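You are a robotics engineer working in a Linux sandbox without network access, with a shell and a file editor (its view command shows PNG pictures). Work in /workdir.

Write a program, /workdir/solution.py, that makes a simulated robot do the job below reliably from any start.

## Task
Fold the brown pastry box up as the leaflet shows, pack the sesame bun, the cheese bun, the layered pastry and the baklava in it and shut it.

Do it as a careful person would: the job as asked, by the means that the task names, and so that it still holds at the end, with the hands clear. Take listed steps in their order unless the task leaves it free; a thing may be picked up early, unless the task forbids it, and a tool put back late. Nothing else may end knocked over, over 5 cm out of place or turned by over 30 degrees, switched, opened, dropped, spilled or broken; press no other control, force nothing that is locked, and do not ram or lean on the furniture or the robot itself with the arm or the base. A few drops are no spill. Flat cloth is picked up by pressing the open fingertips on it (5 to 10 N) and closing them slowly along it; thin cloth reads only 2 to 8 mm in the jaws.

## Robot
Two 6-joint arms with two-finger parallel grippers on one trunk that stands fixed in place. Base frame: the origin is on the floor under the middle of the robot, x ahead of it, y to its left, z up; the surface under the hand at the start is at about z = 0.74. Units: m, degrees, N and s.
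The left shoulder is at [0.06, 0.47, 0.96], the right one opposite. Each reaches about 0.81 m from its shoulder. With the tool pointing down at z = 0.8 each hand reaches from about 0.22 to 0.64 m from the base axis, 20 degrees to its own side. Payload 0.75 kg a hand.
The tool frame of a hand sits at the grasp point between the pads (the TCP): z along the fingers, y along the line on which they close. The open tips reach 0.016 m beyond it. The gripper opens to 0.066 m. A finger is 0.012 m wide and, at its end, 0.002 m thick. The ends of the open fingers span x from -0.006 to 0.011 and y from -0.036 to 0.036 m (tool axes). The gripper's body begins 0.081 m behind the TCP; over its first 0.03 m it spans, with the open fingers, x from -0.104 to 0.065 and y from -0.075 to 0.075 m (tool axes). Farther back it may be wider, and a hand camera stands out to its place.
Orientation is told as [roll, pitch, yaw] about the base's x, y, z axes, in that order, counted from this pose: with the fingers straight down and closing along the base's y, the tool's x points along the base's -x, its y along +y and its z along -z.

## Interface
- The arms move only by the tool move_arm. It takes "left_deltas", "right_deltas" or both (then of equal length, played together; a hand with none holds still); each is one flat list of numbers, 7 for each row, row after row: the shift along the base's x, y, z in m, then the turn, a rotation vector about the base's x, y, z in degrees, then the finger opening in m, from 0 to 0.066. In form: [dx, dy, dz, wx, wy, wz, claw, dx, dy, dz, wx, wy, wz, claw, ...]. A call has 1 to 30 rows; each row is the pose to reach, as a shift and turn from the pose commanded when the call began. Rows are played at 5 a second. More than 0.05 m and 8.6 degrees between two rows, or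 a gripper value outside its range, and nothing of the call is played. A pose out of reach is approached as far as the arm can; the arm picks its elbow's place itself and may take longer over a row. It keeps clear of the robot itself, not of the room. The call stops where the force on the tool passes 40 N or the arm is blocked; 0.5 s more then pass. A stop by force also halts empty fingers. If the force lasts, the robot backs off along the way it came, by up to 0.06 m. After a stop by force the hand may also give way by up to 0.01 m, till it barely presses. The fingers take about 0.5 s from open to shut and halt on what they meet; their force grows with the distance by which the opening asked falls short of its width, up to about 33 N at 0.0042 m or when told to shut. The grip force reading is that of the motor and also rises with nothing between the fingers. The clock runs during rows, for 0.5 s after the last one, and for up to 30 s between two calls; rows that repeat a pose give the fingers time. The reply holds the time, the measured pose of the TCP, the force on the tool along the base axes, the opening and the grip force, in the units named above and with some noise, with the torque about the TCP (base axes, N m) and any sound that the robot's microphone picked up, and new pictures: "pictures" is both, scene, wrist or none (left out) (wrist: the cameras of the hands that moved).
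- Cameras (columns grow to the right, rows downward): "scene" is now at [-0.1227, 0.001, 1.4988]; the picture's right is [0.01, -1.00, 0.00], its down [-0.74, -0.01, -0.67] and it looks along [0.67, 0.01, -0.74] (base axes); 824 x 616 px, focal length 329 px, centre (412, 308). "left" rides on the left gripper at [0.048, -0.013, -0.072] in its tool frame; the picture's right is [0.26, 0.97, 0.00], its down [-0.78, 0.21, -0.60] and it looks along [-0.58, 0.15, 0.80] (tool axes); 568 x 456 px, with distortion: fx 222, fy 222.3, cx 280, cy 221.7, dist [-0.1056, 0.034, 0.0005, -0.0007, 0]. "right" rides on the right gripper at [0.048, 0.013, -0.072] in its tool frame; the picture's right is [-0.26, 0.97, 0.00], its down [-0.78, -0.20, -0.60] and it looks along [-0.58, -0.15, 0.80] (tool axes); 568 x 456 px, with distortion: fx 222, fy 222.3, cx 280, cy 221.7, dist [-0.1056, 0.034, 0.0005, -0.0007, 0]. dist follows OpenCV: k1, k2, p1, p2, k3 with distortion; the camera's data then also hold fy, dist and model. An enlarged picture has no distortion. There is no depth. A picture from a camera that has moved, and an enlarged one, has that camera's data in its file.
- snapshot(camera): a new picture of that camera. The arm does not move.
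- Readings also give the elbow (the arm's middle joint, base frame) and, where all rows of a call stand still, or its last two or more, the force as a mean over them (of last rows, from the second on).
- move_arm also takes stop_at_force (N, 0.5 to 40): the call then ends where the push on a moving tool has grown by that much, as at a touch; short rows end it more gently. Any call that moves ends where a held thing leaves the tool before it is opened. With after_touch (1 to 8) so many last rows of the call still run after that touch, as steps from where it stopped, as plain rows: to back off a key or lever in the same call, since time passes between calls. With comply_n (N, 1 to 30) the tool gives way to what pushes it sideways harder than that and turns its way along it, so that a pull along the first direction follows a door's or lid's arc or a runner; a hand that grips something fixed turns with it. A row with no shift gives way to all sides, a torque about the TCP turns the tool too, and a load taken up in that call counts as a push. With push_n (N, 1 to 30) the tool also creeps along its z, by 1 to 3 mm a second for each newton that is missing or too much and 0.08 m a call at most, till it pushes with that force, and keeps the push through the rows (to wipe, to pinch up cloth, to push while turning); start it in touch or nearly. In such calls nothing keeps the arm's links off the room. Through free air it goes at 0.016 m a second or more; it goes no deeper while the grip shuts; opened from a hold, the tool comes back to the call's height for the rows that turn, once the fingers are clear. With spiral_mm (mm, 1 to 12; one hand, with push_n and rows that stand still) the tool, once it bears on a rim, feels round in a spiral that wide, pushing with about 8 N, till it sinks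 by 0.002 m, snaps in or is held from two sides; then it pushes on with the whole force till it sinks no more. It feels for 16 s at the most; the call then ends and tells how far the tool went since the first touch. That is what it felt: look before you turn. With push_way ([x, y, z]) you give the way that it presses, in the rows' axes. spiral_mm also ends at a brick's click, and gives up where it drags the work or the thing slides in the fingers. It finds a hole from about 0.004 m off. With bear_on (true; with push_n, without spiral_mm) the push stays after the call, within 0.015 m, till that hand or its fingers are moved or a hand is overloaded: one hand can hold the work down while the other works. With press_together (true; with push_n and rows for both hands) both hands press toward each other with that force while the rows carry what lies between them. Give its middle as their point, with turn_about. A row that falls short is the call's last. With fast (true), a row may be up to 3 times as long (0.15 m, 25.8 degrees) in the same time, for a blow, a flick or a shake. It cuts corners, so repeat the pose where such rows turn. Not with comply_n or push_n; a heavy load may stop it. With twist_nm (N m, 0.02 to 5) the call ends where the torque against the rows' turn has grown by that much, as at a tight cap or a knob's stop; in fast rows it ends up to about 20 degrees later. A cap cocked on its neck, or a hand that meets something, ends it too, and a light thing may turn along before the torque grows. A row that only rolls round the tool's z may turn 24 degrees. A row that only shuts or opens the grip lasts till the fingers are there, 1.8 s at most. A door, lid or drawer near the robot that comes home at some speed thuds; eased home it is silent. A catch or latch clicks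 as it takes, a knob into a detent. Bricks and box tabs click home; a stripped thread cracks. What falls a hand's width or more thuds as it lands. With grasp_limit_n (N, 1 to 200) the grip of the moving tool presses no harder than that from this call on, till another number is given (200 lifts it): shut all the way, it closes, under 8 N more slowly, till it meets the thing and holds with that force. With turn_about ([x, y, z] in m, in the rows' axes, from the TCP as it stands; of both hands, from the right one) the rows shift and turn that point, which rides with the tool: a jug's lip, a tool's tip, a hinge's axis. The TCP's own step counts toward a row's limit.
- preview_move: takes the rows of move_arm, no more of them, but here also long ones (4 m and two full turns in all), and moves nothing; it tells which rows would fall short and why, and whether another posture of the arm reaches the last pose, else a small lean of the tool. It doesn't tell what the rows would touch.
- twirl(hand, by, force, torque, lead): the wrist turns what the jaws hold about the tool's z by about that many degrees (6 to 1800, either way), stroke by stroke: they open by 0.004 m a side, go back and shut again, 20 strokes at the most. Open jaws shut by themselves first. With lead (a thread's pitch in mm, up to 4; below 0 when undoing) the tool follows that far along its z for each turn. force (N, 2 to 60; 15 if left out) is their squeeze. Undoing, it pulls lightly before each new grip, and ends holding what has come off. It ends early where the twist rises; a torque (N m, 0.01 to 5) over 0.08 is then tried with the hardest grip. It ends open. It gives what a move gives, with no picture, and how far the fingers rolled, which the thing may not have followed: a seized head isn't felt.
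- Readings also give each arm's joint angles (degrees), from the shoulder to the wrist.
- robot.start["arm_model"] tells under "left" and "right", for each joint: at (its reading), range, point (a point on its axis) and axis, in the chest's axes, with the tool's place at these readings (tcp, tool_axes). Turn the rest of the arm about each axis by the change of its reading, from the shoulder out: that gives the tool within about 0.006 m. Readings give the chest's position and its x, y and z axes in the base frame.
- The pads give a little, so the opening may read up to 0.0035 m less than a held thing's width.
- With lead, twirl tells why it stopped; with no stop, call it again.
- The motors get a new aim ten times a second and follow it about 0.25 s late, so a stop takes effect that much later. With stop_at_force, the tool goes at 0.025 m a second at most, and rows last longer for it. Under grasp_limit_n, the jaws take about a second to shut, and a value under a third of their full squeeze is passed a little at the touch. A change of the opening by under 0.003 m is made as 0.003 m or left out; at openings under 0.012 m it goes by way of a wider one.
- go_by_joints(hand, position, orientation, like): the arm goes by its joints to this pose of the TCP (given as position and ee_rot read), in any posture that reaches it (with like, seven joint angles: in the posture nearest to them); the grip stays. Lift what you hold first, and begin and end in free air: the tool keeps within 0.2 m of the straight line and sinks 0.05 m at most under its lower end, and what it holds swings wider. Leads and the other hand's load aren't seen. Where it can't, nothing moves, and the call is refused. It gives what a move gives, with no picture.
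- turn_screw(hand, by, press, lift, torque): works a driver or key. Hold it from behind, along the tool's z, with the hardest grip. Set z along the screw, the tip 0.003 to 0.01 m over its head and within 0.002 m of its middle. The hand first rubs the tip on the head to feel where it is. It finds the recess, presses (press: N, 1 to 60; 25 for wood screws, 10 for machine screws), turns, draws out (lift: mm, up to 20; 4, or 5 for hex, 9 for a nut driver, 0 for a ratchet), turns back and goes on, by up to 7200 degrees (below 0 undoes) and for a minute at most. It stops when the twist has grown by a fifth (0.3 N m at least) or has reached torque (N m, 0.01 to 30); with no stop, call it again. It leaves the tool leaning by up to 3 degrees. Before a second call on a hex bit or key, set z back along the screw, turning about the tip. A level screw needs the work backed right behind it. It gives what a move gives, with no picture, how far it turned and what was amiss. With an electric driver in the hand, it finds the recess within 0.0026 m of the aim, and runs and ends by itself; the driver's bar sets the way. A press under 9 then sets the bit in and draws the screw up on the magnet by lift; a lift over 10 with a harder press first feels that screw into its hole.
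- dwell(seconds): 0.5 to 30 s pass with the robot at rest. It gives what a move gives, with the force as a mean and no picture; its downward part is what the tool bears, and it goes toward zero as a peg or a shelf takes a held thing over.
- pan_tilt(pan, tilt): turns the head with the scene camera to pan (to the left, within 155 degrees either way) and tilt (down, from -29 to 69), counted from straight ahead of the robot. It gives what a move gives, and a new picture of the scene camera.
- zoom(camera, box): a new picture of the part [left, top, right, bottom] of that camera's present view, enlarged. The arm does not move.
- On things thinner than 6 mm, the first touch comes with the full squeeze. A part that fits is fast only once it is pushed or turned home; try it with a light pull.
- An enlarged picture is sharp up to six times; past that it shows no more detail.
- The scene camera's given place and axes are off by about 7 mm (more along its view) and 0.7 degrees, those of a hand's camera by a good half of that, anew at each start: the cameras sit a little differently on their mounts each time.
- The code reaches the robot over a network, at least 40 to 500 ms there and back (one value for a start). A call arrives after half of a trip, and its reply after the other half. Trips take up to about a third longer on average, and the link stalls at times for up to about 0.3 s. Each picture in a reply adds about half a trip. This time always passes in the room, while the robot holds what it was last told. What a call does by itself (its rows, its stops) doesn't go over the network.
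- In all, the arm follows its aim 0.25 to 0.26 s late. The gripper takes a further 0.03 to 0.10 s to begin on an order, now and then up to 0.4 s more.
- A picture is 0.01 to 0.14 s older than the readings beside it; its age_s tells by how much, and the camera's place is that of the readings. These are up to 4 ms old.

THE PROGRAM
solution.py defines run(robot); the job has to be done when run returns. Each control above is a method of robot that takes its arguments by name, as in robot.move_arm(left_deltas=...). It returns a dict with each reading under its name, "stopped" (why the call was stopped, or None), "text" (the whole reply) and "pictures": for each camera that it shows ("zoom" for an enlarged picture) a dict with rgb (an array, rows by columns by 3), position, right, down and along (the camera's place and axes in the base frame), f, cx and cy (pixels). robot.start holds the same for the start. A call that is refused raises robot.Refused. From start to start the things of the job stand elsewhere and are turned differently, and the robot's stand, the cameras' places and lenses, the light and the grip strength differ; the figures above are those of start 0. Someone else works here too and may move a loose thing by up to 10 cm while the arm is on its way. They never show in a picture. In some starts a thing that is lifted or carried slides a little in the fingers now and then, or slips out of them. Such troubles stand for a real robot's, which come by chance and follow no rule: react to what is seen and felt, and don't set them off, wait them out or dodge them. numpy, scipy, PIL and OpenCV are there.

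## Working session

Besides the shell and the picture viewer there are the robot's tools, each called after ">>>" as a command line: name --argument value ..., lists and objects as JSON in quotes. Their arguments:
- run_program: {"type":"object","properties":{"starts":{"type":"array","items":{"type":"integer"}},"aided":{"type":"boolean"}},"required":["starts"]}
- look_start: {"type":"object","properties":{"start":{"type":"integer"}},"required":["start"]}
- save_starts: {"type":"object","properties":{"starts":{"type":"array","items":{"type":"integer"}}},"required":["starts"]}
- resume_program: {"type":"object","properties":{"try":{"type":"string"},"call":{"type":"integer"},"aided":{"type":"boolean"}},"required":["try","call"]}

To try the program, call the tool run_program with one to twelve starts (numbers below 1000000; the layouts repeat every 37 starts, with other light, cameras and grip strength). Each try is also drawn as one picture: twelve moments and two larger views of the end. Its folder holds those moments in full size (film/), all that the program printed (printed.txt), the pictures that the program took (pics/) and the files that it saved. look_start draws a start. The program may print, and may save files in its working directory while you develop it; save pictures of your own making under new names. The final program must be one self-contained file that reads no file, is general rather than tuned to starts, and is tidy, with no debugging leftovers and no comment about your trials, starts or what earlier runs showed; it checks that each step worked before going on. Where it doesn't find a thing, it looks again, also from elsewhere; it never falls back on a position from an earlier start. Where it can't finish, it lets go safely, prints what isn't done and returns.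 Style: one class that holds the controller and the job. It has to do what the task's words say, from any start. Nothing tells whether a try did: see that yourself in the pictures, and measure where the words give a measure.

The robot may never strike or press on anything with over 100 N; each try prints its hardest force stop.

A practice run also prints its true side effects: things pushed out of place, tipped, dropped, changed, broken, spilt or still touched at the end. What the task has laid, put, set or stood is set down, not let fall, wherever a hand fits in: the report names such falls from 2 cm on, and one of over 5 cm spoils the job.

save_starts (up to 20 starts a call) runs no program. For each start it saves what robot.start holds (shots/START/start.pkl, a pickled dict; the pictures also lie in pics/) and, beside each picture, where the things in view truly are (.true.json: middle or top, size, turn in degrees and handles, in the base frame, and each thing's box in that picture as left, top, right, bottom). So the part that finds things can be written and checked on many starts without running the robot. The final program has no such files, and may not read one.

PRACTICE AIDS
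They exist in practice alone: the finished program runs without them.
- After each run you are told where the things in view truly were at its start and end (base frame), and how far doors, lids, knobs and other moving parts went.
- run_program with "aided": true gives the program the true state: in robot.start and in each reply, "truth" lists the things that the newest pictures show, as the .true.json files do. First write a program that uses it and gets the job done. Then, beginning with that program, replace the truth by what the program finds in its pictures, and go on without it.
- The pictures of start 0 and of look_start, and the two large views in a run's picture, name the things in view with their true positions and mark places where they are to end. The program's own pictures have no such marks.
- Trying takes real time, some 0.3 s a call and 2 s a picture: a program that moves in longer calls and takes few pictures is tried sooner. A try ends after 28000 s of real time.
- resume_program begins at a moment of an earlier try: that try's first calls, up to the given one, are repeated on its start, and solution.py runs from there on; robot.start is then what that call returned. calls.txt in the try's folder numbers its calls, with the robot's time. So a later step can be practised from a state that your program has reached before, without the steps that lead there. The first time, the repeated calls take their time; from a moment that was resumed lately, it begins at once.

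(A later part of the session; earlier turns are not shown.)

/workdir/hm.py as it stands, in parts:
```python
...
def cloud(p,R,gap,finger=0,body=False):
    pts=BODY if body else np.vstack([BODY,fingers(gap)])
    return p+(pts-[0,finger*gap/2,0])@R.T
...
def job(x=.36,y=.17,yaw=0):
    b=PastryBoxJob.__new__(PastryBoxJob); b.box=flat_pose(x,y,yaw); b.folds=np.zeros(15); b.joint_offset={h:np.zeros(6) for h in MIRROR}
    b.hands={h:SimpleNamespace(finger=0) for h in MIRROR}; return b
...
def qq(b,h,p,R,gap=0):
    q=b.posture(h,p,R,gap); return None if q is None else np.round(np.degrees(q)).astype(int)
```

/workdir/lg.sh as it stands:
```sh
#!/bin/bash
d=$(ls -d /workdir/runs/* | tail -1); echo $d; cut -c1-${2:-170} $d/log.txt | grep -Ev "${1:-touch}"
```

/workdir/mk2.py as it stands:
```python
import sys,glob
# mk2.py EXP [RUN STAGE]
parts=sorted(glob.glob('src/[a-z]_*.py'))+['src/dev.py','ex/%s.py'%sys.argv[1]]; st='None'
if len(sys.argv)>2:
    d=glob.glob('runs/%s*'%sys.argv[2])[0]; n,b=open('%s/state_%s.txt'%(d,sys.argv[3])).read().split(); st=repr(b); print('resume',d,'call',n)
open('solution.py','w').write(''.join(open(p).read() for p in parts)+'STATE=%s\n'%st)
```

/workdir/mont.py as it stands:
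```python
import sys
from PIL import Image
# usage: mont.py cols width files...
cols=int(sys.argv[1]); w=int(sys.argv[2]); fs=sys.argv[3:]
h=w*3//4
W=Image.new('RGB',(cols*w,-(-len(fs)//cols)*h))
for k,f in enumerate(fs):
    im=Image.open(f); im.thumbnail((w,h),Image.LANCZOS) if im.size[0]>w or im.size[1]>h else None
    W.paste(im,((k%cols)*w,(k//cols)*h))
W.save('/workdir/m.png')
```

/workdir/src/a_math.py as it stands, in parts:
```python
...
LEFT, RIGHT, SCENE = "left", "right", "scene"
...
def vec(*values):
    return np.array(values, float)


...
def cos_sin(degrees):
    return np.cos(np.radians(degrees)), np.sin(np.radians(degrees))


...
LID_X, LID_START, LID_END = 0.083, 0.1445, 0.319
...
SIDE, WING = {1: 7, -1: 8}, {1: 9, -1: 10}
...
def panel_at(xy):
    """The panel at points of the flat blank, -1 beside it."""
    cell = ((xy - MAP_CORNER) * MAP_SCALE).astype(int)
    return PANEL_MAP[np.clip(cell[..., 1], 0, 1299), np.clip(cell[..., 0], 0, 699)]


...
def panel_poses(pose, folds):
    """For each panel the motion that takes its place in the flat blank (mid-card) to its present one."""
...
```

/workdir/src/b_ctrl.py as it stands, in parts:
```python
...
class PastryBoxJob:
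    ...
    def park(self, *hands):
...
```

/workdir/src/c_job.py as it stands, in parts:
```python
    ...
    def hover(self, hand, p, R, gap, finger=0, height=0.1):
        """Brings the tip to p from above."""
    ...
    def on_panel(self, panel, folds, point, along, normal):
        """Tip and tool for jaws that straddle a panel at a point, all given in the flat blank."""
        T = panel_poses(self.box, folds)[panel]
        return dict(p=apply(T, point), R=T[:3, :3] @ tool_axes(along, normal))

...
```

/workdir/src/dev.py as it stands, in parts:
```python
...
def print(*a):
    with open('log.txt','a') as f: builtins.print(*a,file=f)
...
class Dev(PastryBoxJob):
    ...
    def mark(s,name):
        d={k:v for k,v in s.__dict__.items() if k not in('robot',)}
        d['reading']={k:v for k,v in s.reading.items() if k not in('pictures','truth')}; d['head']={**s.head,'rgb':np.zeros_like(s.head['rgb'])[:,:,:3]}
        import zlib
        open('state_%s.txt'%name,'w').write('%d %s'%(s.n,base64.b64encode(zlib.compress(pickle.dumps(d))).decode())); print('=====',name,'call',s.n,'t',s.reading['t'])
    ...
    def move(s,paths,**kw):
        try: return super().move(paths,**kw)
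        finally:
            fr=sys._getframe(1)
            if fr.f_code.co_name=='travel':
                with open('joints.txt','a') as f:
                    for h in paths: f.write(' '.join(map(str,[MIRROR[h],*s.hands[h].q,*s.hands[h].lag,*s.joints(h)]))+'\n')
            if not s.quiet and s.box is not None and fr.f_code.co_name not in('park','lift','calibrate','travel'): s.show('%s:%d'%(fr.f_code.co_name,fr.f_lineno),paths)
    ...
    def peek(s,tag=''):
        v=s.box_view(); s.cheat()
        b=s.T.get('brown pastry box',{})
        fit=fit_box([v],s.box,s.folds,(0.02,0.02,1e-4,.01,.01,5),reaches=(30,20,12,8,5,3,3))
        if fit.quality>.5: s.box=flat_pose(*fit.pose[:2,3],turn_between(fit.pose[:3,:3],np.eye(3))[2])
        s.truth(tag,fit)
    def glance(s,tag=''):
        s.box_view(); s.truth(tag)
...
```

```bash
cd /workdir; cat ex/d6.py ex/d4.py ex/d3.py ex/c13.py ex/c10.py ex/c4.py; cat hm.py; cat lg2.sh; ls runs | tail -5; ls runs/062*; ls start0/pics
```

```text
def experiment(b):
    b.quiet=False
    b.fold_wing(1); b.fold_wing(-1); b.park(LEFT); b.peek()
    b.mark('flap')
def experiment(b):
    b.quiet=False
    b.raise_lid(); b.park(LEFT); b.call('snapshot',camera=LEFT); b.peek()
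    b.hold_front_wall(); b.peek()
    b.mark('wings')
def experiment(b):
    b.quiet=False
    b.hover(LEFT,b.at(0.0,-0.088,0.026),b.rolled(0,0),0.03,0)
    for lim in (5,10,20,33):
        b.move({LEFT:dict(gap=0)},hold=5,grasp_limit_n=lim); b.peek('grip %d'%lim)
        b.move({LEFT:dict(p=b.at(0,-0.088,0.014),push=b.way(0,0,-min(lim,15)))},step=0.003,hold=2); b.peek('down')
        b.move({LEFT:[dict(push=NONE),dict(gap=0.03),{},dict(p=b.at(0,-0.088,0.026))]},step=0.005,hold=1); b.peek('off')
        if b.folds[TOP]>80: break
    b.lift(LEFT); b.park(LEFT); b.peek('home'); b.mark('back')
def experiment(b):
    b.quiet=True
    b.press_down(RIGHT,0.0,-0.19,b.leaning(0,-30,-90),16,0.05); b.peek()
    for e,f,top in ((1,1,158),(-1,1,158),(1,-1,154),(-1,-1,154)):
        b.fold_ear(e,f,top); b.peek('ear')
    b.park(LEFT,RIGHT); b.peek()
    b.press_down(LEFT,0,0.02,b.leaning(0,22,90),16,0.04); b.peek(); b.mark('front')
    for k in range(3):
        b.raise_front(); b.peek('raised')
        if b.folds[FRONT]>45: break
    b.slide(flat_pose(.35,.14,0),12); b.peek('slid')
    b.mark('roll'); b.quiet=False
    b.roll_inner_wall(); b.park(LEFT,RIGHT); b.peek('done'); b.mark('back')
def experiment(b):
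    b.peek()
    b.press_down(RIGHT,-0.0,-0.04,b.reaching(RIGHT,[b.at(0.0,-0.04)],0,(0,-30)),16)
    for e in (1,-1):
        hinge,out=vec(e*SIDE_X,0.01,0),e*X
        R=b.leaning(e*8,0,90); finger=int(np.sign(R[:,1]@b.way(*out)))
        b.hover(LEFT,b.at(e*0.115,0.01,0.042),R,0.05,finger)
        b.sweep(LEFT,hinge,out,0.044,np.linspace(70,136,8),((70,110),(0.05,0.02)),hold=1); b.peek('136')
        for a,f in (((145,5),(152,8),(158,12),(163,16),(165,20)) if e>0 else ((150,10),(163,16))):
            b.sweep(LEFT,hinge,out,0.044,[a],force=f,hold=3); b.peek(str((a,f)))
        b.move({LEFT:{}},hold=10,pictures='wrist'); b.peek('held')
        b.sweep(LEFT,hinge,out,0.046,(150,135,120,105,90,80),force=0)
        b.lift(LEFT); b.peek('side')
    b.park(LEFT,RIGHT); b.peek(); b.mark('ears')
SP={RIGHT:(0,-0.18),LEFT:(0,0.2)}
def experiment(b):
    b.drag(flat_pose(0.41,0.18,3),SP); b.peek()
    b.press_down(RIGHT,0.03,-0.075,b.reaching(RIGHT,[b.at(0.03,-0.075)],0,(-5,-35)),22)
    b.raise_side(-1,0.01); b.park(LEFT,RIGHT); b.peek('near')
    b.drag(flat_pose(0.36,0.17,0),SP); b.peek()
    b.press_down(RIGHT,-0.0,-0.04,b.reaching(RIGHT,[b.at(0.0,-0.04)],0,(0,-35)),22)
    b.raise_side(1,0.0); b.park(LEFT); b.peek('far')
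    b.lift(RIGHT); b.mark('ears')
    b.press_down(RIGHT,0.0,-0.19,b.leaning(-5,-40,0),20); b.peek()
    for e,f,top in ((1,1,155),(-1,1,155),(1,-1,145),(-1,-1,145)):
        b.fold_ear(e,f,top); b.park(LEFT); b.peek('ear')
    b.park(RIGHT); b.peek(); b.mark('front')
# dev: offline hand model + clearance checks
import glob,numpy as np
from scipy.spatial import cKDTree
exec(''.join(open(p).read() for p in sorted(glob.glob('src/[a-z]_*.py'))))
np.set_printoptions(precision=1,suppress=True,linewidth=200)
def blk(x,y,z,h=0.006):
    g=np.stack(np.meshgrid(*[np.linspace(a,b,max(2,int((b-a)/h)+1)) for a,b in (x,y,z)],indexing='ij'),-1)
    m=np.ones(g.shape[:3],bool); m[1:-1,1:-1,1:-1]=False; return g[m]
BODY=np.vstack([blk((-.033,.033),(-.075,.075),(-.125,-.097)),blk((-.035,.035),(-.035,.035),(-.24,-.125)),blk((-.104,-.06),(-.023,.023),(-.16,-.105)),blk((-.06,-.03),(-.02,.02),(-.175,-.15)),blk((.04,.065),(-.022,.022),(-.11,-.088))])
def fingers(gap):
    out=[]
    for d in np.arange(0,.097,.004):
        w=min(.005+d*.3,.028); t=min(.002+d*.42,.024)
        for s in (1,-1):
            out+= [(x,s*(gap/2+y),-d) for x in np.linspace(-w,w,2+int(w/.003)) for y in (0,t)]
    return np.array(out)
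def cloud(p,R,gap,finger=0,body=False):
    pts=BODY if body else np.vstack([BODY,fingers(gap)])
    return p+(pts-[0,finger*gap/2,0])@R.T
def dist(a,b): return cKDTree(a).query(b)[0].min()
def job(x=.36,y=.17,yaw=0):
    b=PastryBoxJob.__new__(PastryBoxJob); b.box=flat_pose(x,y,yaw); b.folds=np.zeros(15); b.joint_offset={h:np.zeros(6) for h in MIRROR}
    b.hands={h:SimpleNamespace(finger=0) for h in MIRROR}; return b
def card(b,folds=None,only=None):
    P=panel_poses(b.box,b.folds if folds is None else folds); g=np.stack(np.meshgrid(np.arange(-.14,.14,.003),np.arange(-.21,.37,.003)),-1).reshape(-1,2); l=panel_at(g)
    return np.vstack([apply(P[i],np.c_[g[l==i],np.zeros((l==i).sum())]) for i in (only or range(15))])
def qq(b,h,p,R,gap=0):
    q=b.posture(h,p,R,gap); return None if q is None else np.round(np.degrees(q)).astype(int)
./lg.sh "^shot${1:+|$1}" 260 | sed -E 's/est-true.* q / q /; s/ (fw|top|in|S\+|S-|E.[fb])=[-0-9.?/]*//g; s/ +/ /g' | cut -c1-${2:-150}
058_start7
059_start7
060_start7
061_start7
062_start7
calls.txt
film
film.png
joints.txt
log.txt
pics
printed.txt
solution.py
state_forked-1.txt
state_forked1.txt
000_left.json
000_left.png
000_right.json
000_right.png
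000_scene.json
000_scene.png
```

```bash
cd /workdir; ls pics | head -50; ls runs/062*/pics | tail; cat runs/062*/log.txt | cut -c1-220 | head -60
```

```text
338_zoom.json
338_zoom.png
340_zoom.json
340_zoom.png
342_zoom.json
342_zoom.png
345_zoom.json
345_zoom.png
354_zoom.json
354_zoom.png
[262] hover:747 l B [125.9 182.4 211.4] err [-0.5  1.3 -2.1] F [-0.4  0.4  0.6] g 41.6 q [ 14  33  63  15 100  14]
[263] fold_wing:938 l B [109.5 168.9 176.2] err [-1.5 -0.4  3.3] F [ 2.6 -1.3  0.4] g 2.1 q [15 32 72 16 92 13]
[264] fold_wing:939 l B [ 65.4 151.3 180.9] err [2.6 0.6 2.6] F [ 4.9 -3.  -1.1] g 2.1 q [ 33   7 108 -12  54 -94]
[265] fold_wing:941 l B [ 91.9 139.9 227.5] err [-2.3 -1.   2.3] F [ 0.1  0.1 -2.1] g 16.1 q [ 29  23  74  -4  90 -43]
  > forked [266] true [0.363, 0.122, 0.741] 2.0 tilt 0 est-true [ 1.2 -0.2] 2.2 q 0.53 fw=90.3 top=80.5 in=98.6 bw=44? lid=30 flap=-1 S+=90 S-=90 W+=74 E+f=90? E+b=88? E-f=90 E-b=89
===== forked1 call 266 t 566.4
[267] pinch_wing:947 l B [ 82.3 144.2 163.8] err [ 0.7 -1.   1.5] F [ 5.7 -0.3 -1.5] g 66.0 q [15 25 89 25 80 36]
  > beside [268] true [0.363, 0.122, 0.741] 2.0 tilt 0 est-true [ 1.2 -0.2] 2.2  fw=90.4/90 top=80.5 in=98.6 bw=44? lid=30 flap=-1 S+=90 S-=90 W+=74 E+f=90? E+b=88 E-f=90/90 E-b=89
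STOPPED stopped in row 2 (left hand): the held thing left the tool; the commanded pose is now the measured one []
[270] pinch_wing:950 l B [ 78.6 141.9 165.7] err [-3.  -3.3  3.4] F [-2.4  1.5 -0.9] g 54.5 q [15 25 89 25 81 35]
  > (np.float64(73.5),) [271] true [0.364, 0.122, 0.741] 3.0 tilt 0 est-true [ 0.2 -0.2] 2.2  fw=89.8/90 top=80.5 in=98.6 bw=44? lid=28/30 flap=-1 S+=90 S-=90 W+=77/74 E+f=90? E+b=88/88 E-f=90/90 E-b=89?
STOPPED stopped in row 5 (left hand): the held thing left the tool; the commanded pose is now the measured one []
[273] pinch_wing:950 l B [ 79.4 144.4 163.9] err [4.2 0.5 1.2] F [-4.   2.2  1.2] g 50.6 q [17 27 85 22 84 26]
  > (80, 90) [274] true [0.364, 0.122, 0.741] 3.0 tilt 0 est-true [ 0.2 -0.2] 2.2  fw=89.9/90 top=80.5 in=98.6 bw=44? lid=35/30 flap=-1 S+=90 S-=90 W+=82/74 E+f=90? E+b=88/88 E-f=90/90 E-b=89?
[275] pinch_wing:950 l B [ 73.1 145.1 162.2] err [ 4.1  0.4 -0.3] F [-1.1  1.6  0.8] g 45.8 q [19 27 84 18 85 15]
  > (100, 110) [276] true [0.364, 0.122, 0.741] 3.0 tilt 0 est-true [ 0.2 -0.2] 2.2  fw=90.0/90 top=80.5 in=98.6 bw=44? lid=37/30 flap=-1 S+=90 S-=90 W+=97/74 E+f=90? E+b=88/88 E-f=90/90 E-b=89?
[277] pinch_wing:950 l B [ 70.8 147.8 159.8] err [ 1.8 -3.6 -0.7] F [ 5.2 -2.5 -1.2] g 44.6 q [19 27 85 17 85 14]
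  > (117, 125) [278] true [0.363, 0.122, 0.741] 3.0 tilt 0 est-true [ 1.2 -0.2] 2.2  fw=89.9/90 top=80.5 in=98.6 bw=44? lid=40/30 flap=-1 S+=90 S-=90 W+=99/74 E+f=90? E+b=88/88 E-f=90/90 E-b=89?
[279] pinch_wing:950 l B [ 67.6 151.1 159.5] err [ -1.4 -10.5   2. ] F [ 4.  -4.8 -1.5] g 44.6 q [18 26 87 18 84 12]
  > (140, 160) [280] true [0.362, 0.123, 0.742] 4.0 tilt 0 est-true [ 2.2 -1.2] 2.2  fw=89.6/90 top=80.5 in=98.6 bw=44? lid=39/30 flap=-1 S+=90 S-=90 W+=100/74 E+f=90? E+b=88/88 E-f=90/90 E-b=89?
[281] pinch_wing:950 l B [ 67.  152.6 158.4] err [ -2.  -12.4   1.9] F [ 4.3 -5.2 -0.4] g 44.6 q [18 26 87 18 84 12]
  > (180,) [282] true [0.362, 0.123, 0.742] 4.0 tilt 0 est-true [ 2.2 -1.2] 2.2  fw=89.6/90 top=80.5 in=98.6 bw=44? lid=41/30 flap=-1 S+=90 S-=90 W+=100/74 E+f=90? E+b=88/88 E-f=90/90 E-b=89?
[283] pinch_wing:952 l B [ 66.9 152.9 158.5] err [ -2.1 -12.1   2. ] F [ 2.7 -4.8 -2.2] g 44.6 q [18 26 87 18 84 12]
[284] pinch_wing:953 l B [108.1 176.4 256.3] err [ 0.4 -1.7 -0.6] F [-5.3  1.3 -2.2] g 60.0 q [ 13  27  66  19 103  25]
  > done [285] true [0.362, 0.123, 0.742] 4.0 tilt 0 est-true [ 1.5 -0.4] 3.7 q 0.55 fw=89.6 top=80.5 in=98.6 bw=44? lid=30 flap=-1 S+=90 S-=90 W+=74 E+f=90? E+b=88 E-f=90 E-b=89
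[289] hover:747 l B [-126.5  181.3  209.5] err [-0.1  0.7 -4.2] F [0.  0.1 1.7] g 40.3 q [  57  -37  145  -17   50 -108]
[290] fold_wing:938 l B [-109.7  169.9  170.7] err [ 1.3  1.1 -2.3] F [ 0.6  0.3 -0.8] g 2.1 q [  54  -28  148  -18   38 -108]
[291] fold_wing:939 l B [-61.4 147.4 180.4] err [ 1.5 -2.8  2. ] F [-3.2  1.5 -0.8] g 2.1 q [ 35   3 112   7  76 -10]
[292] fold_wing:941 l B [-94.1 139.6 229.4] err [ 0.1 -0.7  4.1] F [ 0.6  0.7 -1.7] g 16.1 q [ 53 -11 117 -10  74 -44]
  > forked [293] true [0.361, 0.124, 0.742] 4.0 tilt 0 est-true [ 2.7 -1.7] 3.8 q 0.68 fw=89.5 top=80.6 in=98.6 bw=44? lid=26 flap=-1 S+=90 S-=90 W+=73 W-=74 E+f=90? E+b=88 E-f=90? E-b=89
===== forked-1 call 293 t 618.8
[293] pinch_wing:947 l B [-94.2 140.  229.4] err [ 0.1 -0.7  4.1] F [ 0.6  0.7 -1.7] g 16.1 q [ 53 -11 117 -10  74 -44]
Traceback (most recent call last):
  File "solution.py", line 1092, in run
    try: experiment(b)
         ~~~~~~~~~~^^^
  File "solution.py", line 1100, in experiment
    b.fold_wing(1); b.fold_wing(-1); b.park(LEFT); b.peek()
                    ~~~~~~~~~~~^^^^
  File "solution.py", line 943, in fold_wing
    self.pinch_wing(e)
    ~~~~~~~~~~~~~~~^^^
  File "solution.py", line 947, in pinch_wing
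    self.move({LEFT: [dict(self.pinch_on_wing(e, rest, *off), gap=FULL_GAP) for off in ((0.03, 0.055), (0.03, 0), (0, 0))]}, twist=8.2, step=0.02)
    ~~~~~~~~~^^^^^^^^^^^^^^^^^^^^^^^^^^^^^^^^^^^^^^^^^^^^^^^^^^^^^^^^^^^^^^^^^^^^^^^^^^^^^^^^^^^^^^^^^^^^^^^^^^^^^^^^^^^^^^^^^^^^^^^^^^^^^^^^^^^^^
  File "solution.py", line 1051, in move
    try: return super().move(paths,**kw)
                ~~~~~~~~~~~~^^^^^^^^^^^^
  File "solution.py", line 493, in move
    planned = {hand: self.commands(hand, path) for hand, path in rows.items()}
                     ~~~~~~~~~~~~~^^^^^^^^^^^^
  File "solution.py", line 481, in commands
    raise Setback(f"the {hand} hand cannot go to {np.round(row['p'], 3)}")
<run_path>.Setback: the left hand cannot go to [0.2 0.3 0.9]
```

View /workdir/runs/062_start7/film.png

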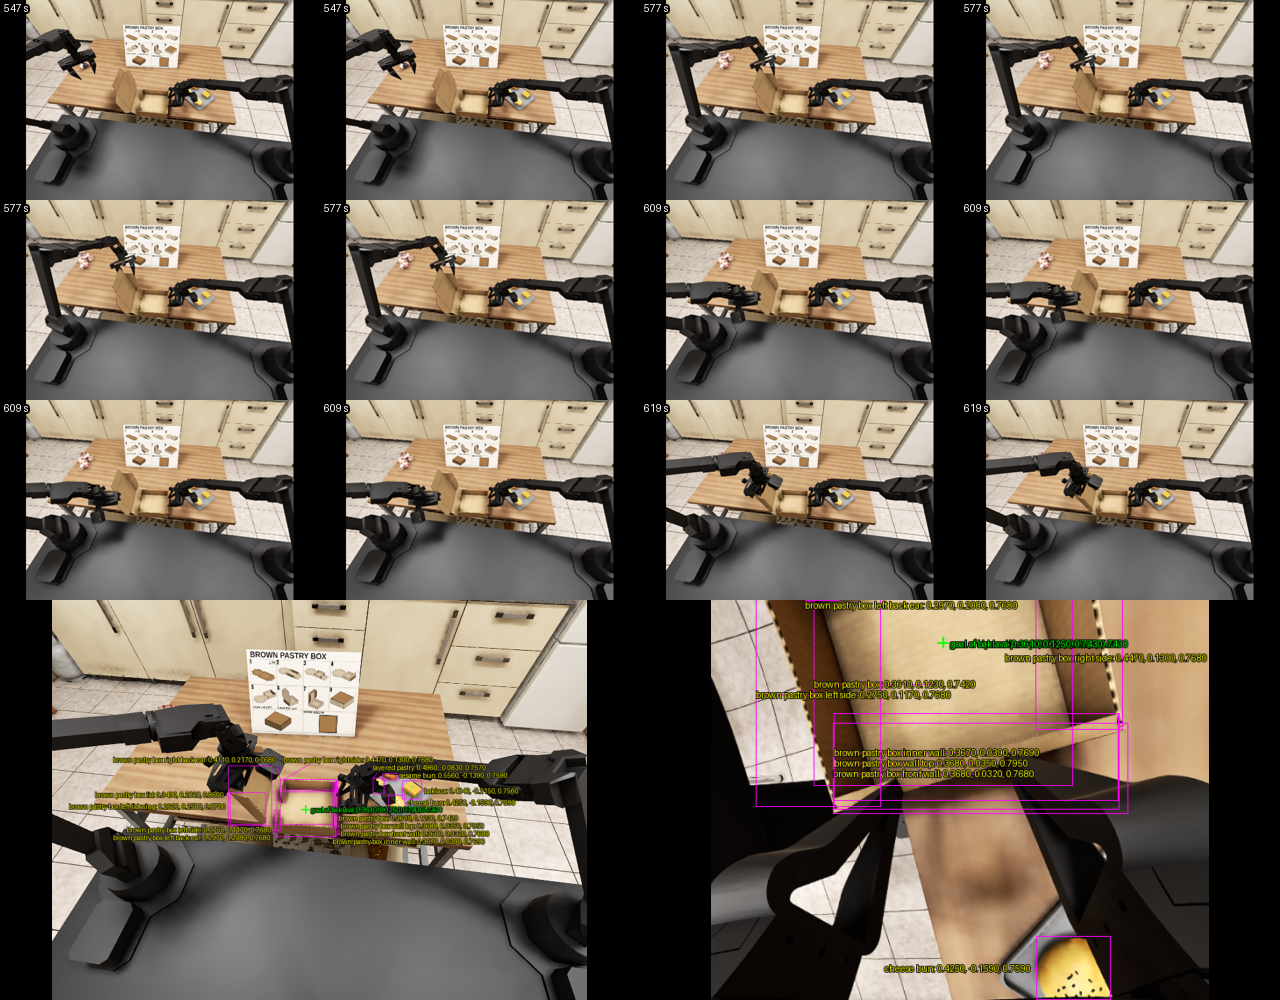

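```bash
cd /workdir; cat runs/062*/printed.txt | tail -5 | cut -c1-400; cat > t13.py <<'E'
from hm import *
b=job(.363,.122,2); b.folds[[FRONT,TOP,INNER,BACK,LID]]=90,80,99,44,30
for e in (1,-1): b.folds[SIDE[e]]=90
def fork(e,angle,t,r0,y0,sg=-1):
    folds=b.folds.copy(); folds[WING[e]]=angle; c,s=cos_sin(t)
    return b.on_panel(WING[e],folds,vec(e*(LID_X+r0),y0,0),vec(-e*s,-c,0),sg*e*Z)
T=panel_poses(b.box,b.folds)[LID]
def pen(cl,panel):
    l=(cl-T[:3,3])@T[:3,:3]; m=panel_at(l[:,:2])==panel
    return (l[m,2].min()-.0015)*1e3 if m.any() else 99
for t,r0,y0 in ((20,.028,.285),(30,.034,.285),(35,.035,.285),(40,.035,.286),(45,.035,.286),(50,.034,.287),(45,.037,.289),(55,.034,.288)):
    print(t,r0,y0,[(w,'%.0f/%.0f'%tuple(pen(cloud(**fork(1,w,t,r0,y0),gap=.003),k) for k in (LID,FLAP))) for w in (136,145,150,155,160,165)])
for e in (1,-1):
  for sg in (-1,1):
    for w in (0,30,50,74,120,160):
        g=fork(e,w,45,.035,.286,sg); print(e,sg,w,qq(b,LEFT,g['p'],g['R']),(g['p']-.215*g['R'][:,2])*100)
E
python3 t13.py
```

```text
20 0.028 0.285 [(136, '5/-1'), (145, '0/-10'), (150, '-2/-20'), (155, '-5/-31'), (160, '-7/-40'), (165, '-10/-50')]
30 0.034 0.285 [(136, '13/7'), (145, '7/-11'), (150, '3/-21'), (155, '0/-31'), (160, '-3/-41'), (165, '-7/-51')]
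35 0.035 0.285 [(136, '15/9'), (145, '9/-10'), (150, '5/-20'), (155, '2/-30'), (160, '-2/-40'), (165, '-6/-50')]
40 0.035 0.286 [(136, '17/11'), (145, '11/-8'), (150, '7/-19'), (155, '3/-29'), (160, '-1/-39'), (165, '-6/-49')]
45 0.035 0.286 [(136, '18/9'), (145, '12/-10'), (150, '7/-20'), (155, '3/-30'), (160, '-1/-40'), (165, '-6/-50')]
50 0.034 0.287 [(136, '17/10'), (145, '13/-9'), (150, '8/-19'), (155, '4/-29'), (160, '-1/-40'), (165, '-6/-49')]
45 0.037 0.289 [(136, '19/13'), (145, '13/-6'), (150, '9/-17'), (155, '5/-28'), (160, '0/-38'), (165, '-5/-48')]
55 0.034 0.288 [(136, '18/15'), (145, '13/-5'), (150, '-0/-16'), (155, '-14/-27'), (160, '-27/-37'), (165, '-40/-48')]
1 -1 0 None [ 62.6  34.2 106. ]
1 -1 30 None [ 60.4  25.1 108.6]
1 -1 50 [ 28  52  38  -4 124 -25] [ 56.4  20.2 110. ]
1 -1 74 [ 35  40  59 -15 107 -40] [ 49.6  16.4 111. ]
1 -1 120 [ 46  16  99 -34  72 -56] [ 35.1  17.6 110.5]
1 -1 160 [ 45  -2 130 -58  37 -64] [ 26.5  26.8 107.8]
1 1 0 [  13   54   40   27  125 -164] [ 62.6  34.2 106. ]
1 1 30 None [ 60.4  25.1 108.6]
1 1 50 [ 28  50  41  -4 123 155] [ 56.4  20.2 110. ]
1 1 74 [ 35  39  60 -15 107 140] [ 49.6  16.4 111. ]
1 1 120 [ 45  16  99 -34  72 123] [ 35.1  17.6 110.5]
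1 1 160 [ 44  -2 129 -57  37 115] [ 26.5  26.8 107.8]
-1 -1 0 [ 81 -26 157 -64  49 -45] [  8.6  32.3 106. ]
-1 -1 30 [ 78 -10 138 -45  64 -40] [ 11.4  23.4 108.6]
-1 -1 50 [ 71  -2 125 -34  72 -38] [ 15.7  18.8 110. ]
-1 -1 74 [ 62   7 112 -22  83 -33] [ 22.7  15.5 111. ]
-1 -1 120 [ 43  19  95  -1  98 -18] [ 37.2  17.7 110.5]
-1 -1 160 [ 27  23  94  17 101   0] [ 45.   27.4 107.8]
-1 1 0 [ 79 -27 157 -64  48 132] [  8.6  32.3 106. ]
-1 1 30 [ 77 -11 138 -45  64 138] [ 11.4  23.4 108.6]
-1 1 50 [ 71  -3 126 -34  73 141] [ 15.7  18.8 110. ]
-1 1 74 [ 62   6 112 -22  83 146] [ 22.7  15.5 111. ]
-1 1 120 [ 43  18  96  -2  98 162] [ 37.2  17.7 110.5]
-1 1 160 None [ 45.   27.4 107.8]
```

```bash
cd /workdir; cat > ex/d7.py <<'E'
def experiment(b):
    b.quiet=False
    def fork(e,angle,t=45,r0=.035,y0=.286,depth=0):
        folds=b.folds.copy(); folds[WING[e]]=angle; c,s=cos_sin(t); along=vec(-e*s,-c,0)
        return b.on_panel(WING[e],folds,vec(e*(LID_X+r0),y0,0)+along*depth,along,-e*Z)
    b.park(LEFT); b.peek()
    for e in (-1,1):
        rest=b.folds[WING[e]]
        b.hover(LEFT,**fork(e,rest,depth=-.035),gap=0.03,height=0.27)
        b.move({LEFT:[fork(e,rest),dict(gap=0.0)]},step=0.02,hold=4,grasp_limit_n=200); b.glance('grip')
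        for a in ((np.linspace(rest,135,9)[1:]),(142,150),(156,),(162,)):
            b.move({LEFT:[fork(e,x) for x in a]},twist=8.2,hold=2); b.glance(str(a[-1]))
        b.move({LEFT:{}},hold=8)
        back=[fork(e,x) for x in np.linspace(162,90,10)[1:]]
        b.move({LEFT:back+[dict(gap=0.016),{},fork(e,90,depth=-.04)]},twist=8.2); b.peek('off')
    b.park(LEFT); b.peek(); b.mark('flap')
E
python3 mk2.py d7 062 forked-1
```

```text
resume runs/062_start7 call 293
```

>>> resume_program --try "runs/062_start7" --call 293 --aided true

```text
start 7: the program ran to its end; ended at 685 s after 37 calls; force stops 0; side effects: pastry box roll is still touched; picture: runs/063_start7/film.png
truly, at the start (base frame, m): brown pastry box middle [0.502, 0.209, 0.741], turned 5.0 degrees; sesame bun middle [0.556, -0.139, 0.759], turned 137.0 degrees; brown pastry box inside top [0.502, 0.211, 0.743], turned 5.0 degrees; cheese bun middle [0.425, -0.159, 0.759], turned 137.0 degrees; layered pastry middle [0.496, -0.083, 0.757], turned 137.0 degrees; baklava middle [0.484, -0.215, 0.756], turned 137.0 degrees; brown pastry box left front ear middle [0.401, 0.082, 0.741], turned to -0.0 degrees (shut 90.0, open 0.0); brown pastry box left side middle [0.39, 0.199, 0.741], turned to 0.0 degrees (shut 90.0, open 0.0); brown pastry box front wall middle [0.514, 0.092, 0.741], turned to -0.0 degrees (shut 90.0, open 0.0); brown pastry box wall top middle [0.517, 0.062, 0.741], turned to -0.0 degrees (shut 90.0, open 0.0); brown pastry box inner wall middle [0.519, 0.033, 0.741], turned to -0.0 degrees (shut 90.0, open 0.0); brown pastry box left back ear middle [0.379, 0.316, 0.741], turned to 0.0 degrees (shut 90.0, open 0.0); pastry pan middle [0.49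, -0.149, 0.744], turned 137.0 degrees; brown pastry box back wall middle [0.491, 0.327, 0.741], turned to -0.0 degrees (shut 90.0, open 0.0); brown pastry box right front ear middle [0.626, 0.103, 0.741], turned to -0.0 degrees (shut 90.0, open 0.0); brown pastry box right side middle [0.615, 0.22, 0.741], turned to 0.0 degrees (shut 90.0, open 0.0)
truly, at the end (base frame, m): brown pastry box middle [0.361, 0.124, 0.741], turned 4.0 degrees; sesame bun middle [0.556, -0.139, 0.759], turned 137.0 degrees; brown pastry box inside top [0.361, 0.125, 0.743], turned 4.0 degrees; cheese bun middle [0.425, -0.159, 0.759], turned 137.0 degrees; layered pastry middle [0.496, -0.083, 0.757], turned 137.0 degrees; baklava middle [0.484, -0.215, 0.756], turned 137.0 degrees; brown pastry box wall top middle [0.367, 0.035, 0.795], turned to 80.6 degrees (shut 90.0, open 0.0); brown pastry box front wall middle [0.368, 0.032, 0.768], turned to 89.6 degrees (shut 90.0, open 0.0); brown pastry box inner wall middle [0.367, 0.039, 0.769], turned to 98.5 degrees (shut 90.0, open 0.0); brown pastry box left front ear middle [0.31, 0.031, 0.768], turned to 89.6 degrees (shut 90.0, open 0.0); brown pastry box lid flap middle [0.345, 0.353, 0.94], turned to -35.6 degrees (shut 90.0, open 0.0); brown pastry box left side middle [0.275, 0.117, 0.768], turned to 90.3 degrees (shut 90.0, open 0.0); brown pastry box right side middle [0.447, 0.13, 0.768], turned to 90.0 degrees (shut 90.0, open 0.0); brown pastry box left back ear middle [0.298, 0.208, 0.768], turned to 88.9 degrees (shut 90.0, open 0.0); brown pastry box right back ear middle [0.412, 0.217, 0.768], turned to 87.9 degrees (shut 90.0, open 0.0); brown pastry box back wall middle [0.353, 0.235, 0.759], turned to 40.7 degrees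 (shut 90.0, open 0.0)
truly, parts that move: brown pastry box left front ear turns from 90 (shut) to 0 (open) degrees: -0 at the start, -0 to 89.6 on the way, 89.6 at the end; brown pastry box left side turns from 90 (shut) to 0 (open) degrees: 0 at the start, 0 to 90.4 on the way, 90.3 at the end; brown pastry box front wall turns from 90 (shut) to 0 (open) degrees: -0 at the start, -0 to 90.5 on the way, 89.6 at the end; brown pastry box wall top turns from 90 (shut) to 0 (open) degrees: -0 at the start, -0 to 80.6 on the way, 80.6 at the end; brown pastry box inner wall turns from 90 (shut) to 0 (open) degrees: -0 at the start, -0 to 98.6 on the way, 98.5 at the end; brown pastry box left back ear turns from 90 (shut) to 0 (open) degrees: 0 at the start, 0 to 89 on the way, 88.9 at the end; brown pastry box back wall turns from 90 (shut) to 0 (open) degrees: -0 at the start, -0 to 45.9 on the way, 40.7 at the end; brown pastry box right front ear turns from 90 (shut) to 0 (open) degrees: -0 at the start, -0 to -0 on the way, -0 at the end
```

```bash
cd /workdir; ./lg2.sh 'hover'
```

```text
/workdir/runs/063_start7
 > [296] true [0.361, 0.123, 0.742] 4.0 tilt 0 q 0.72 bw=41 lid=26? flap=-1 W+=73? W-=74?
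[300] experiment:1107 l B [-92.5 155.4 179.7] err [ 0.3 -0. -0.2] F [-0.4 -0.7 2.2] g 1.8 q [ 62 0 119 -25 77 -29]
 > grip [301] true [0.36, 0.124, 0.741] 5.0 tilt 0 est-true [ 2.4 -1.9] 3.7 bw=41? lid=26/26 flap=-1 W+=73? W-=73/74
[302] experiment:1109 l B [-59.9 161.9 177.8] err [-1.6 -1.7 1.4] F [-3.8 2.3 0.1] g 1.8 q [ 35 16 100 4 96 -14]
 > 135.0 [303] true [0.36, 0.124, 0.742] 5.0 tilt 0 est-true [ 2.4 -1.9] 3.7 bw=41? lid=26/26 flap=-1 W+=73 W-=133/74
[304] experiment:1109 l B [-54.8 168.3 175.3] err [-2.1 -2. 1.7] F [-2.6 0.8 0.7] g 1.8 q [ 29 19 100 11 98 -8]
 > 150 [305] true [0.36, 0.124, 0.742] 5.0 tilt 0 est-true [ 2.4 -1.9] 3.7 bw=41? lid=26/26 flap=-23/-1 W+=73 W-=147/74
[306] experiment:1109 l B [-53.8 172.5 174. ] err [-2.8 -0.8 1.6] F [-1.8 1. 0.9] g 2.1 q [ 26 19 100 13 98 -7]
 > 156 [307] true [0.36, 0.124, 0.742] 5.0 tilt 0 est-true [ 2.4 -1.9] 3.7 bw=41? lid=24/26 flap=-41/-1 W+=73 W-=151/74
[308] experiment:1109 l B [-52.7 176. 172.2] err [-3. -0.4 1.2] F [-2.1 0.9 1.6] g 2.1 q [ 23 20 101 16 98 -4]
 > 162 [309] true [0.36, 0.124, 0.742] 5.0 tilt 0 est-true [ 2.4 -1.9] 3.7 bw=41? lid=24/26 flap=-60/-1 W+=73 W-=158/74
[310] experiment:1110 l B [-52.6 176.2 172.2] err [-2.9 -0.2 1.1] F [-2.5 0.7 1.2] g 2.1 q [ 23 20 101 16 98 -4]
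[311] experiment:1112 l B [-83.2 139.9 220.3] err [-0.2 0.8 2.8] F [ 0.4 -0.5 -1.8] g 15.9 q [ 55 4 105 -16 90 -27]
 > off [312] true [0.36, 0.124, 0.742] 5.0 tilt 0 q 0.64 bw=41? lid=22 flap=-32 W+=73 W-=93
[316] experiment:1107 l B [ 91.9 162.7 181.3] err [-1.1 -1.8 3.2] F [ 2.3 -2.4 0.2] g 1.8 q [ 31 30 73 -12 97 -39]
 > grip [317] true [0.36, 0.124, 0.742] 5.0 tilt 0 est-true [ 3.2 -3.1] 3.9 bw=41? lid=22/22 flap=-32 W+=72/73 W-=93
[318] experiment:1109 l B [ 57. 170.9 175.6] err [-1.3 -1.4 1.5] F [ 1.8 -2.5 -0.3] g 2.1 q [ 43 2 121 -42 48 -56]
 > 135.0 [319] true [0.36, 0.124, 0.742] 5.0 tilt 0 est-true [ 3.2 -3.1] 3.9 bw=41? lid=25/22 flap=-32 W+=133/73 W-=93
[320] experiment:1109 l B [ 51.6 178.7 171.7] err [-1.1 -0.1 0.8] F [ 2.8 -3.3 -0.4] g 2.1 q [ 42 -4 132 -56 35 -54]
 > 150 [321] true [0.36, 0.124, 0.742] 5.0 tilt 0 est-true [ 3.2 -3.1] 3.9 bw=41? lid=26/22 flap=-32/-32 W+=147/73 W-=93
[322] experiment:1109 l B [ 51.7 183.5 169.6] err [0.7 1.8 0.2] F [ 3.4 -1.7 -0.5] g 2.1 q [ 40 -6 136 -63 29 -51]
 > 156 [323] true [0.361, 0.123, 0.742] 4.0 tilt 0 est-true [ 2.2 -2.1] 3.9 bw=41? lid=24/22 flap=-51/-32 W+=151/73 W-=93
[324] experiment:1109 l B [ 50.6 187.4 167.8] err [ 0.9 2.6 -0.2] F [ 4. -3.8 -0.3] g 2.1 q [ 39 -7 140 -74 24 -45]
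 > 162 [325] true [0.361, 0.123, 0.742] 4.0 tilt 0 est-true [ 2.2 -2.1] 3.9 bw=41? lid=23/22 flap=-64/-32 W+=158/73 W-=93
[326] experiment:1110 l B [ 50.5 187.9 167.8] err [ 0.8 3.1 -0.2] F [ 3.5 -2.3 0.5] g 2.1 q [ 39 -7 140 -75 24 -45]
[327] experiment:1112 l B [ 82.4 149.3 215.9] err [-0.6 -1.1 -0.7] F [-0.3 0.2 -1.6] g 15.9 q [ 36 22 79 -19 92 -47]
 > off [328] true [0.361, 0.124, 0.741] 4.0 tilt 0 q 0.75 bw=41? lid=22 flap=-36 W+=92 W-=93
 > [330] true [0.361, 0.124, 0.741] 4.0 tilt 0 q 0.73 bw=41 lid=22 flap=-36 W+=92 W-=93
===== flap call 330 t 684.8
```

```bash
cd /workdir; ls runs/063*/pics | grep png | tail -20 | tr '\n' ' '; cd runs/063*/pics; python3 ../../../mont.py 3 500 $(ls *.png | sed -n '2p;4p;6p;11p;14p;16p'); ls ../../../m.png m.png
```

```text
355_zoom.png 358_zoom.png 363_zoom.png 366_zoom.png 368_zoom.png 370_zoom.png 372_zoom.png 375_zoom.png 380_zoom.png 382_zoom.png 384_zoom.png 386_zoom.png 388_zoom.png 392_zoom.png 394_zoom.png ../../../m.pngls: cannot access 'm.png': No such file or directory
```

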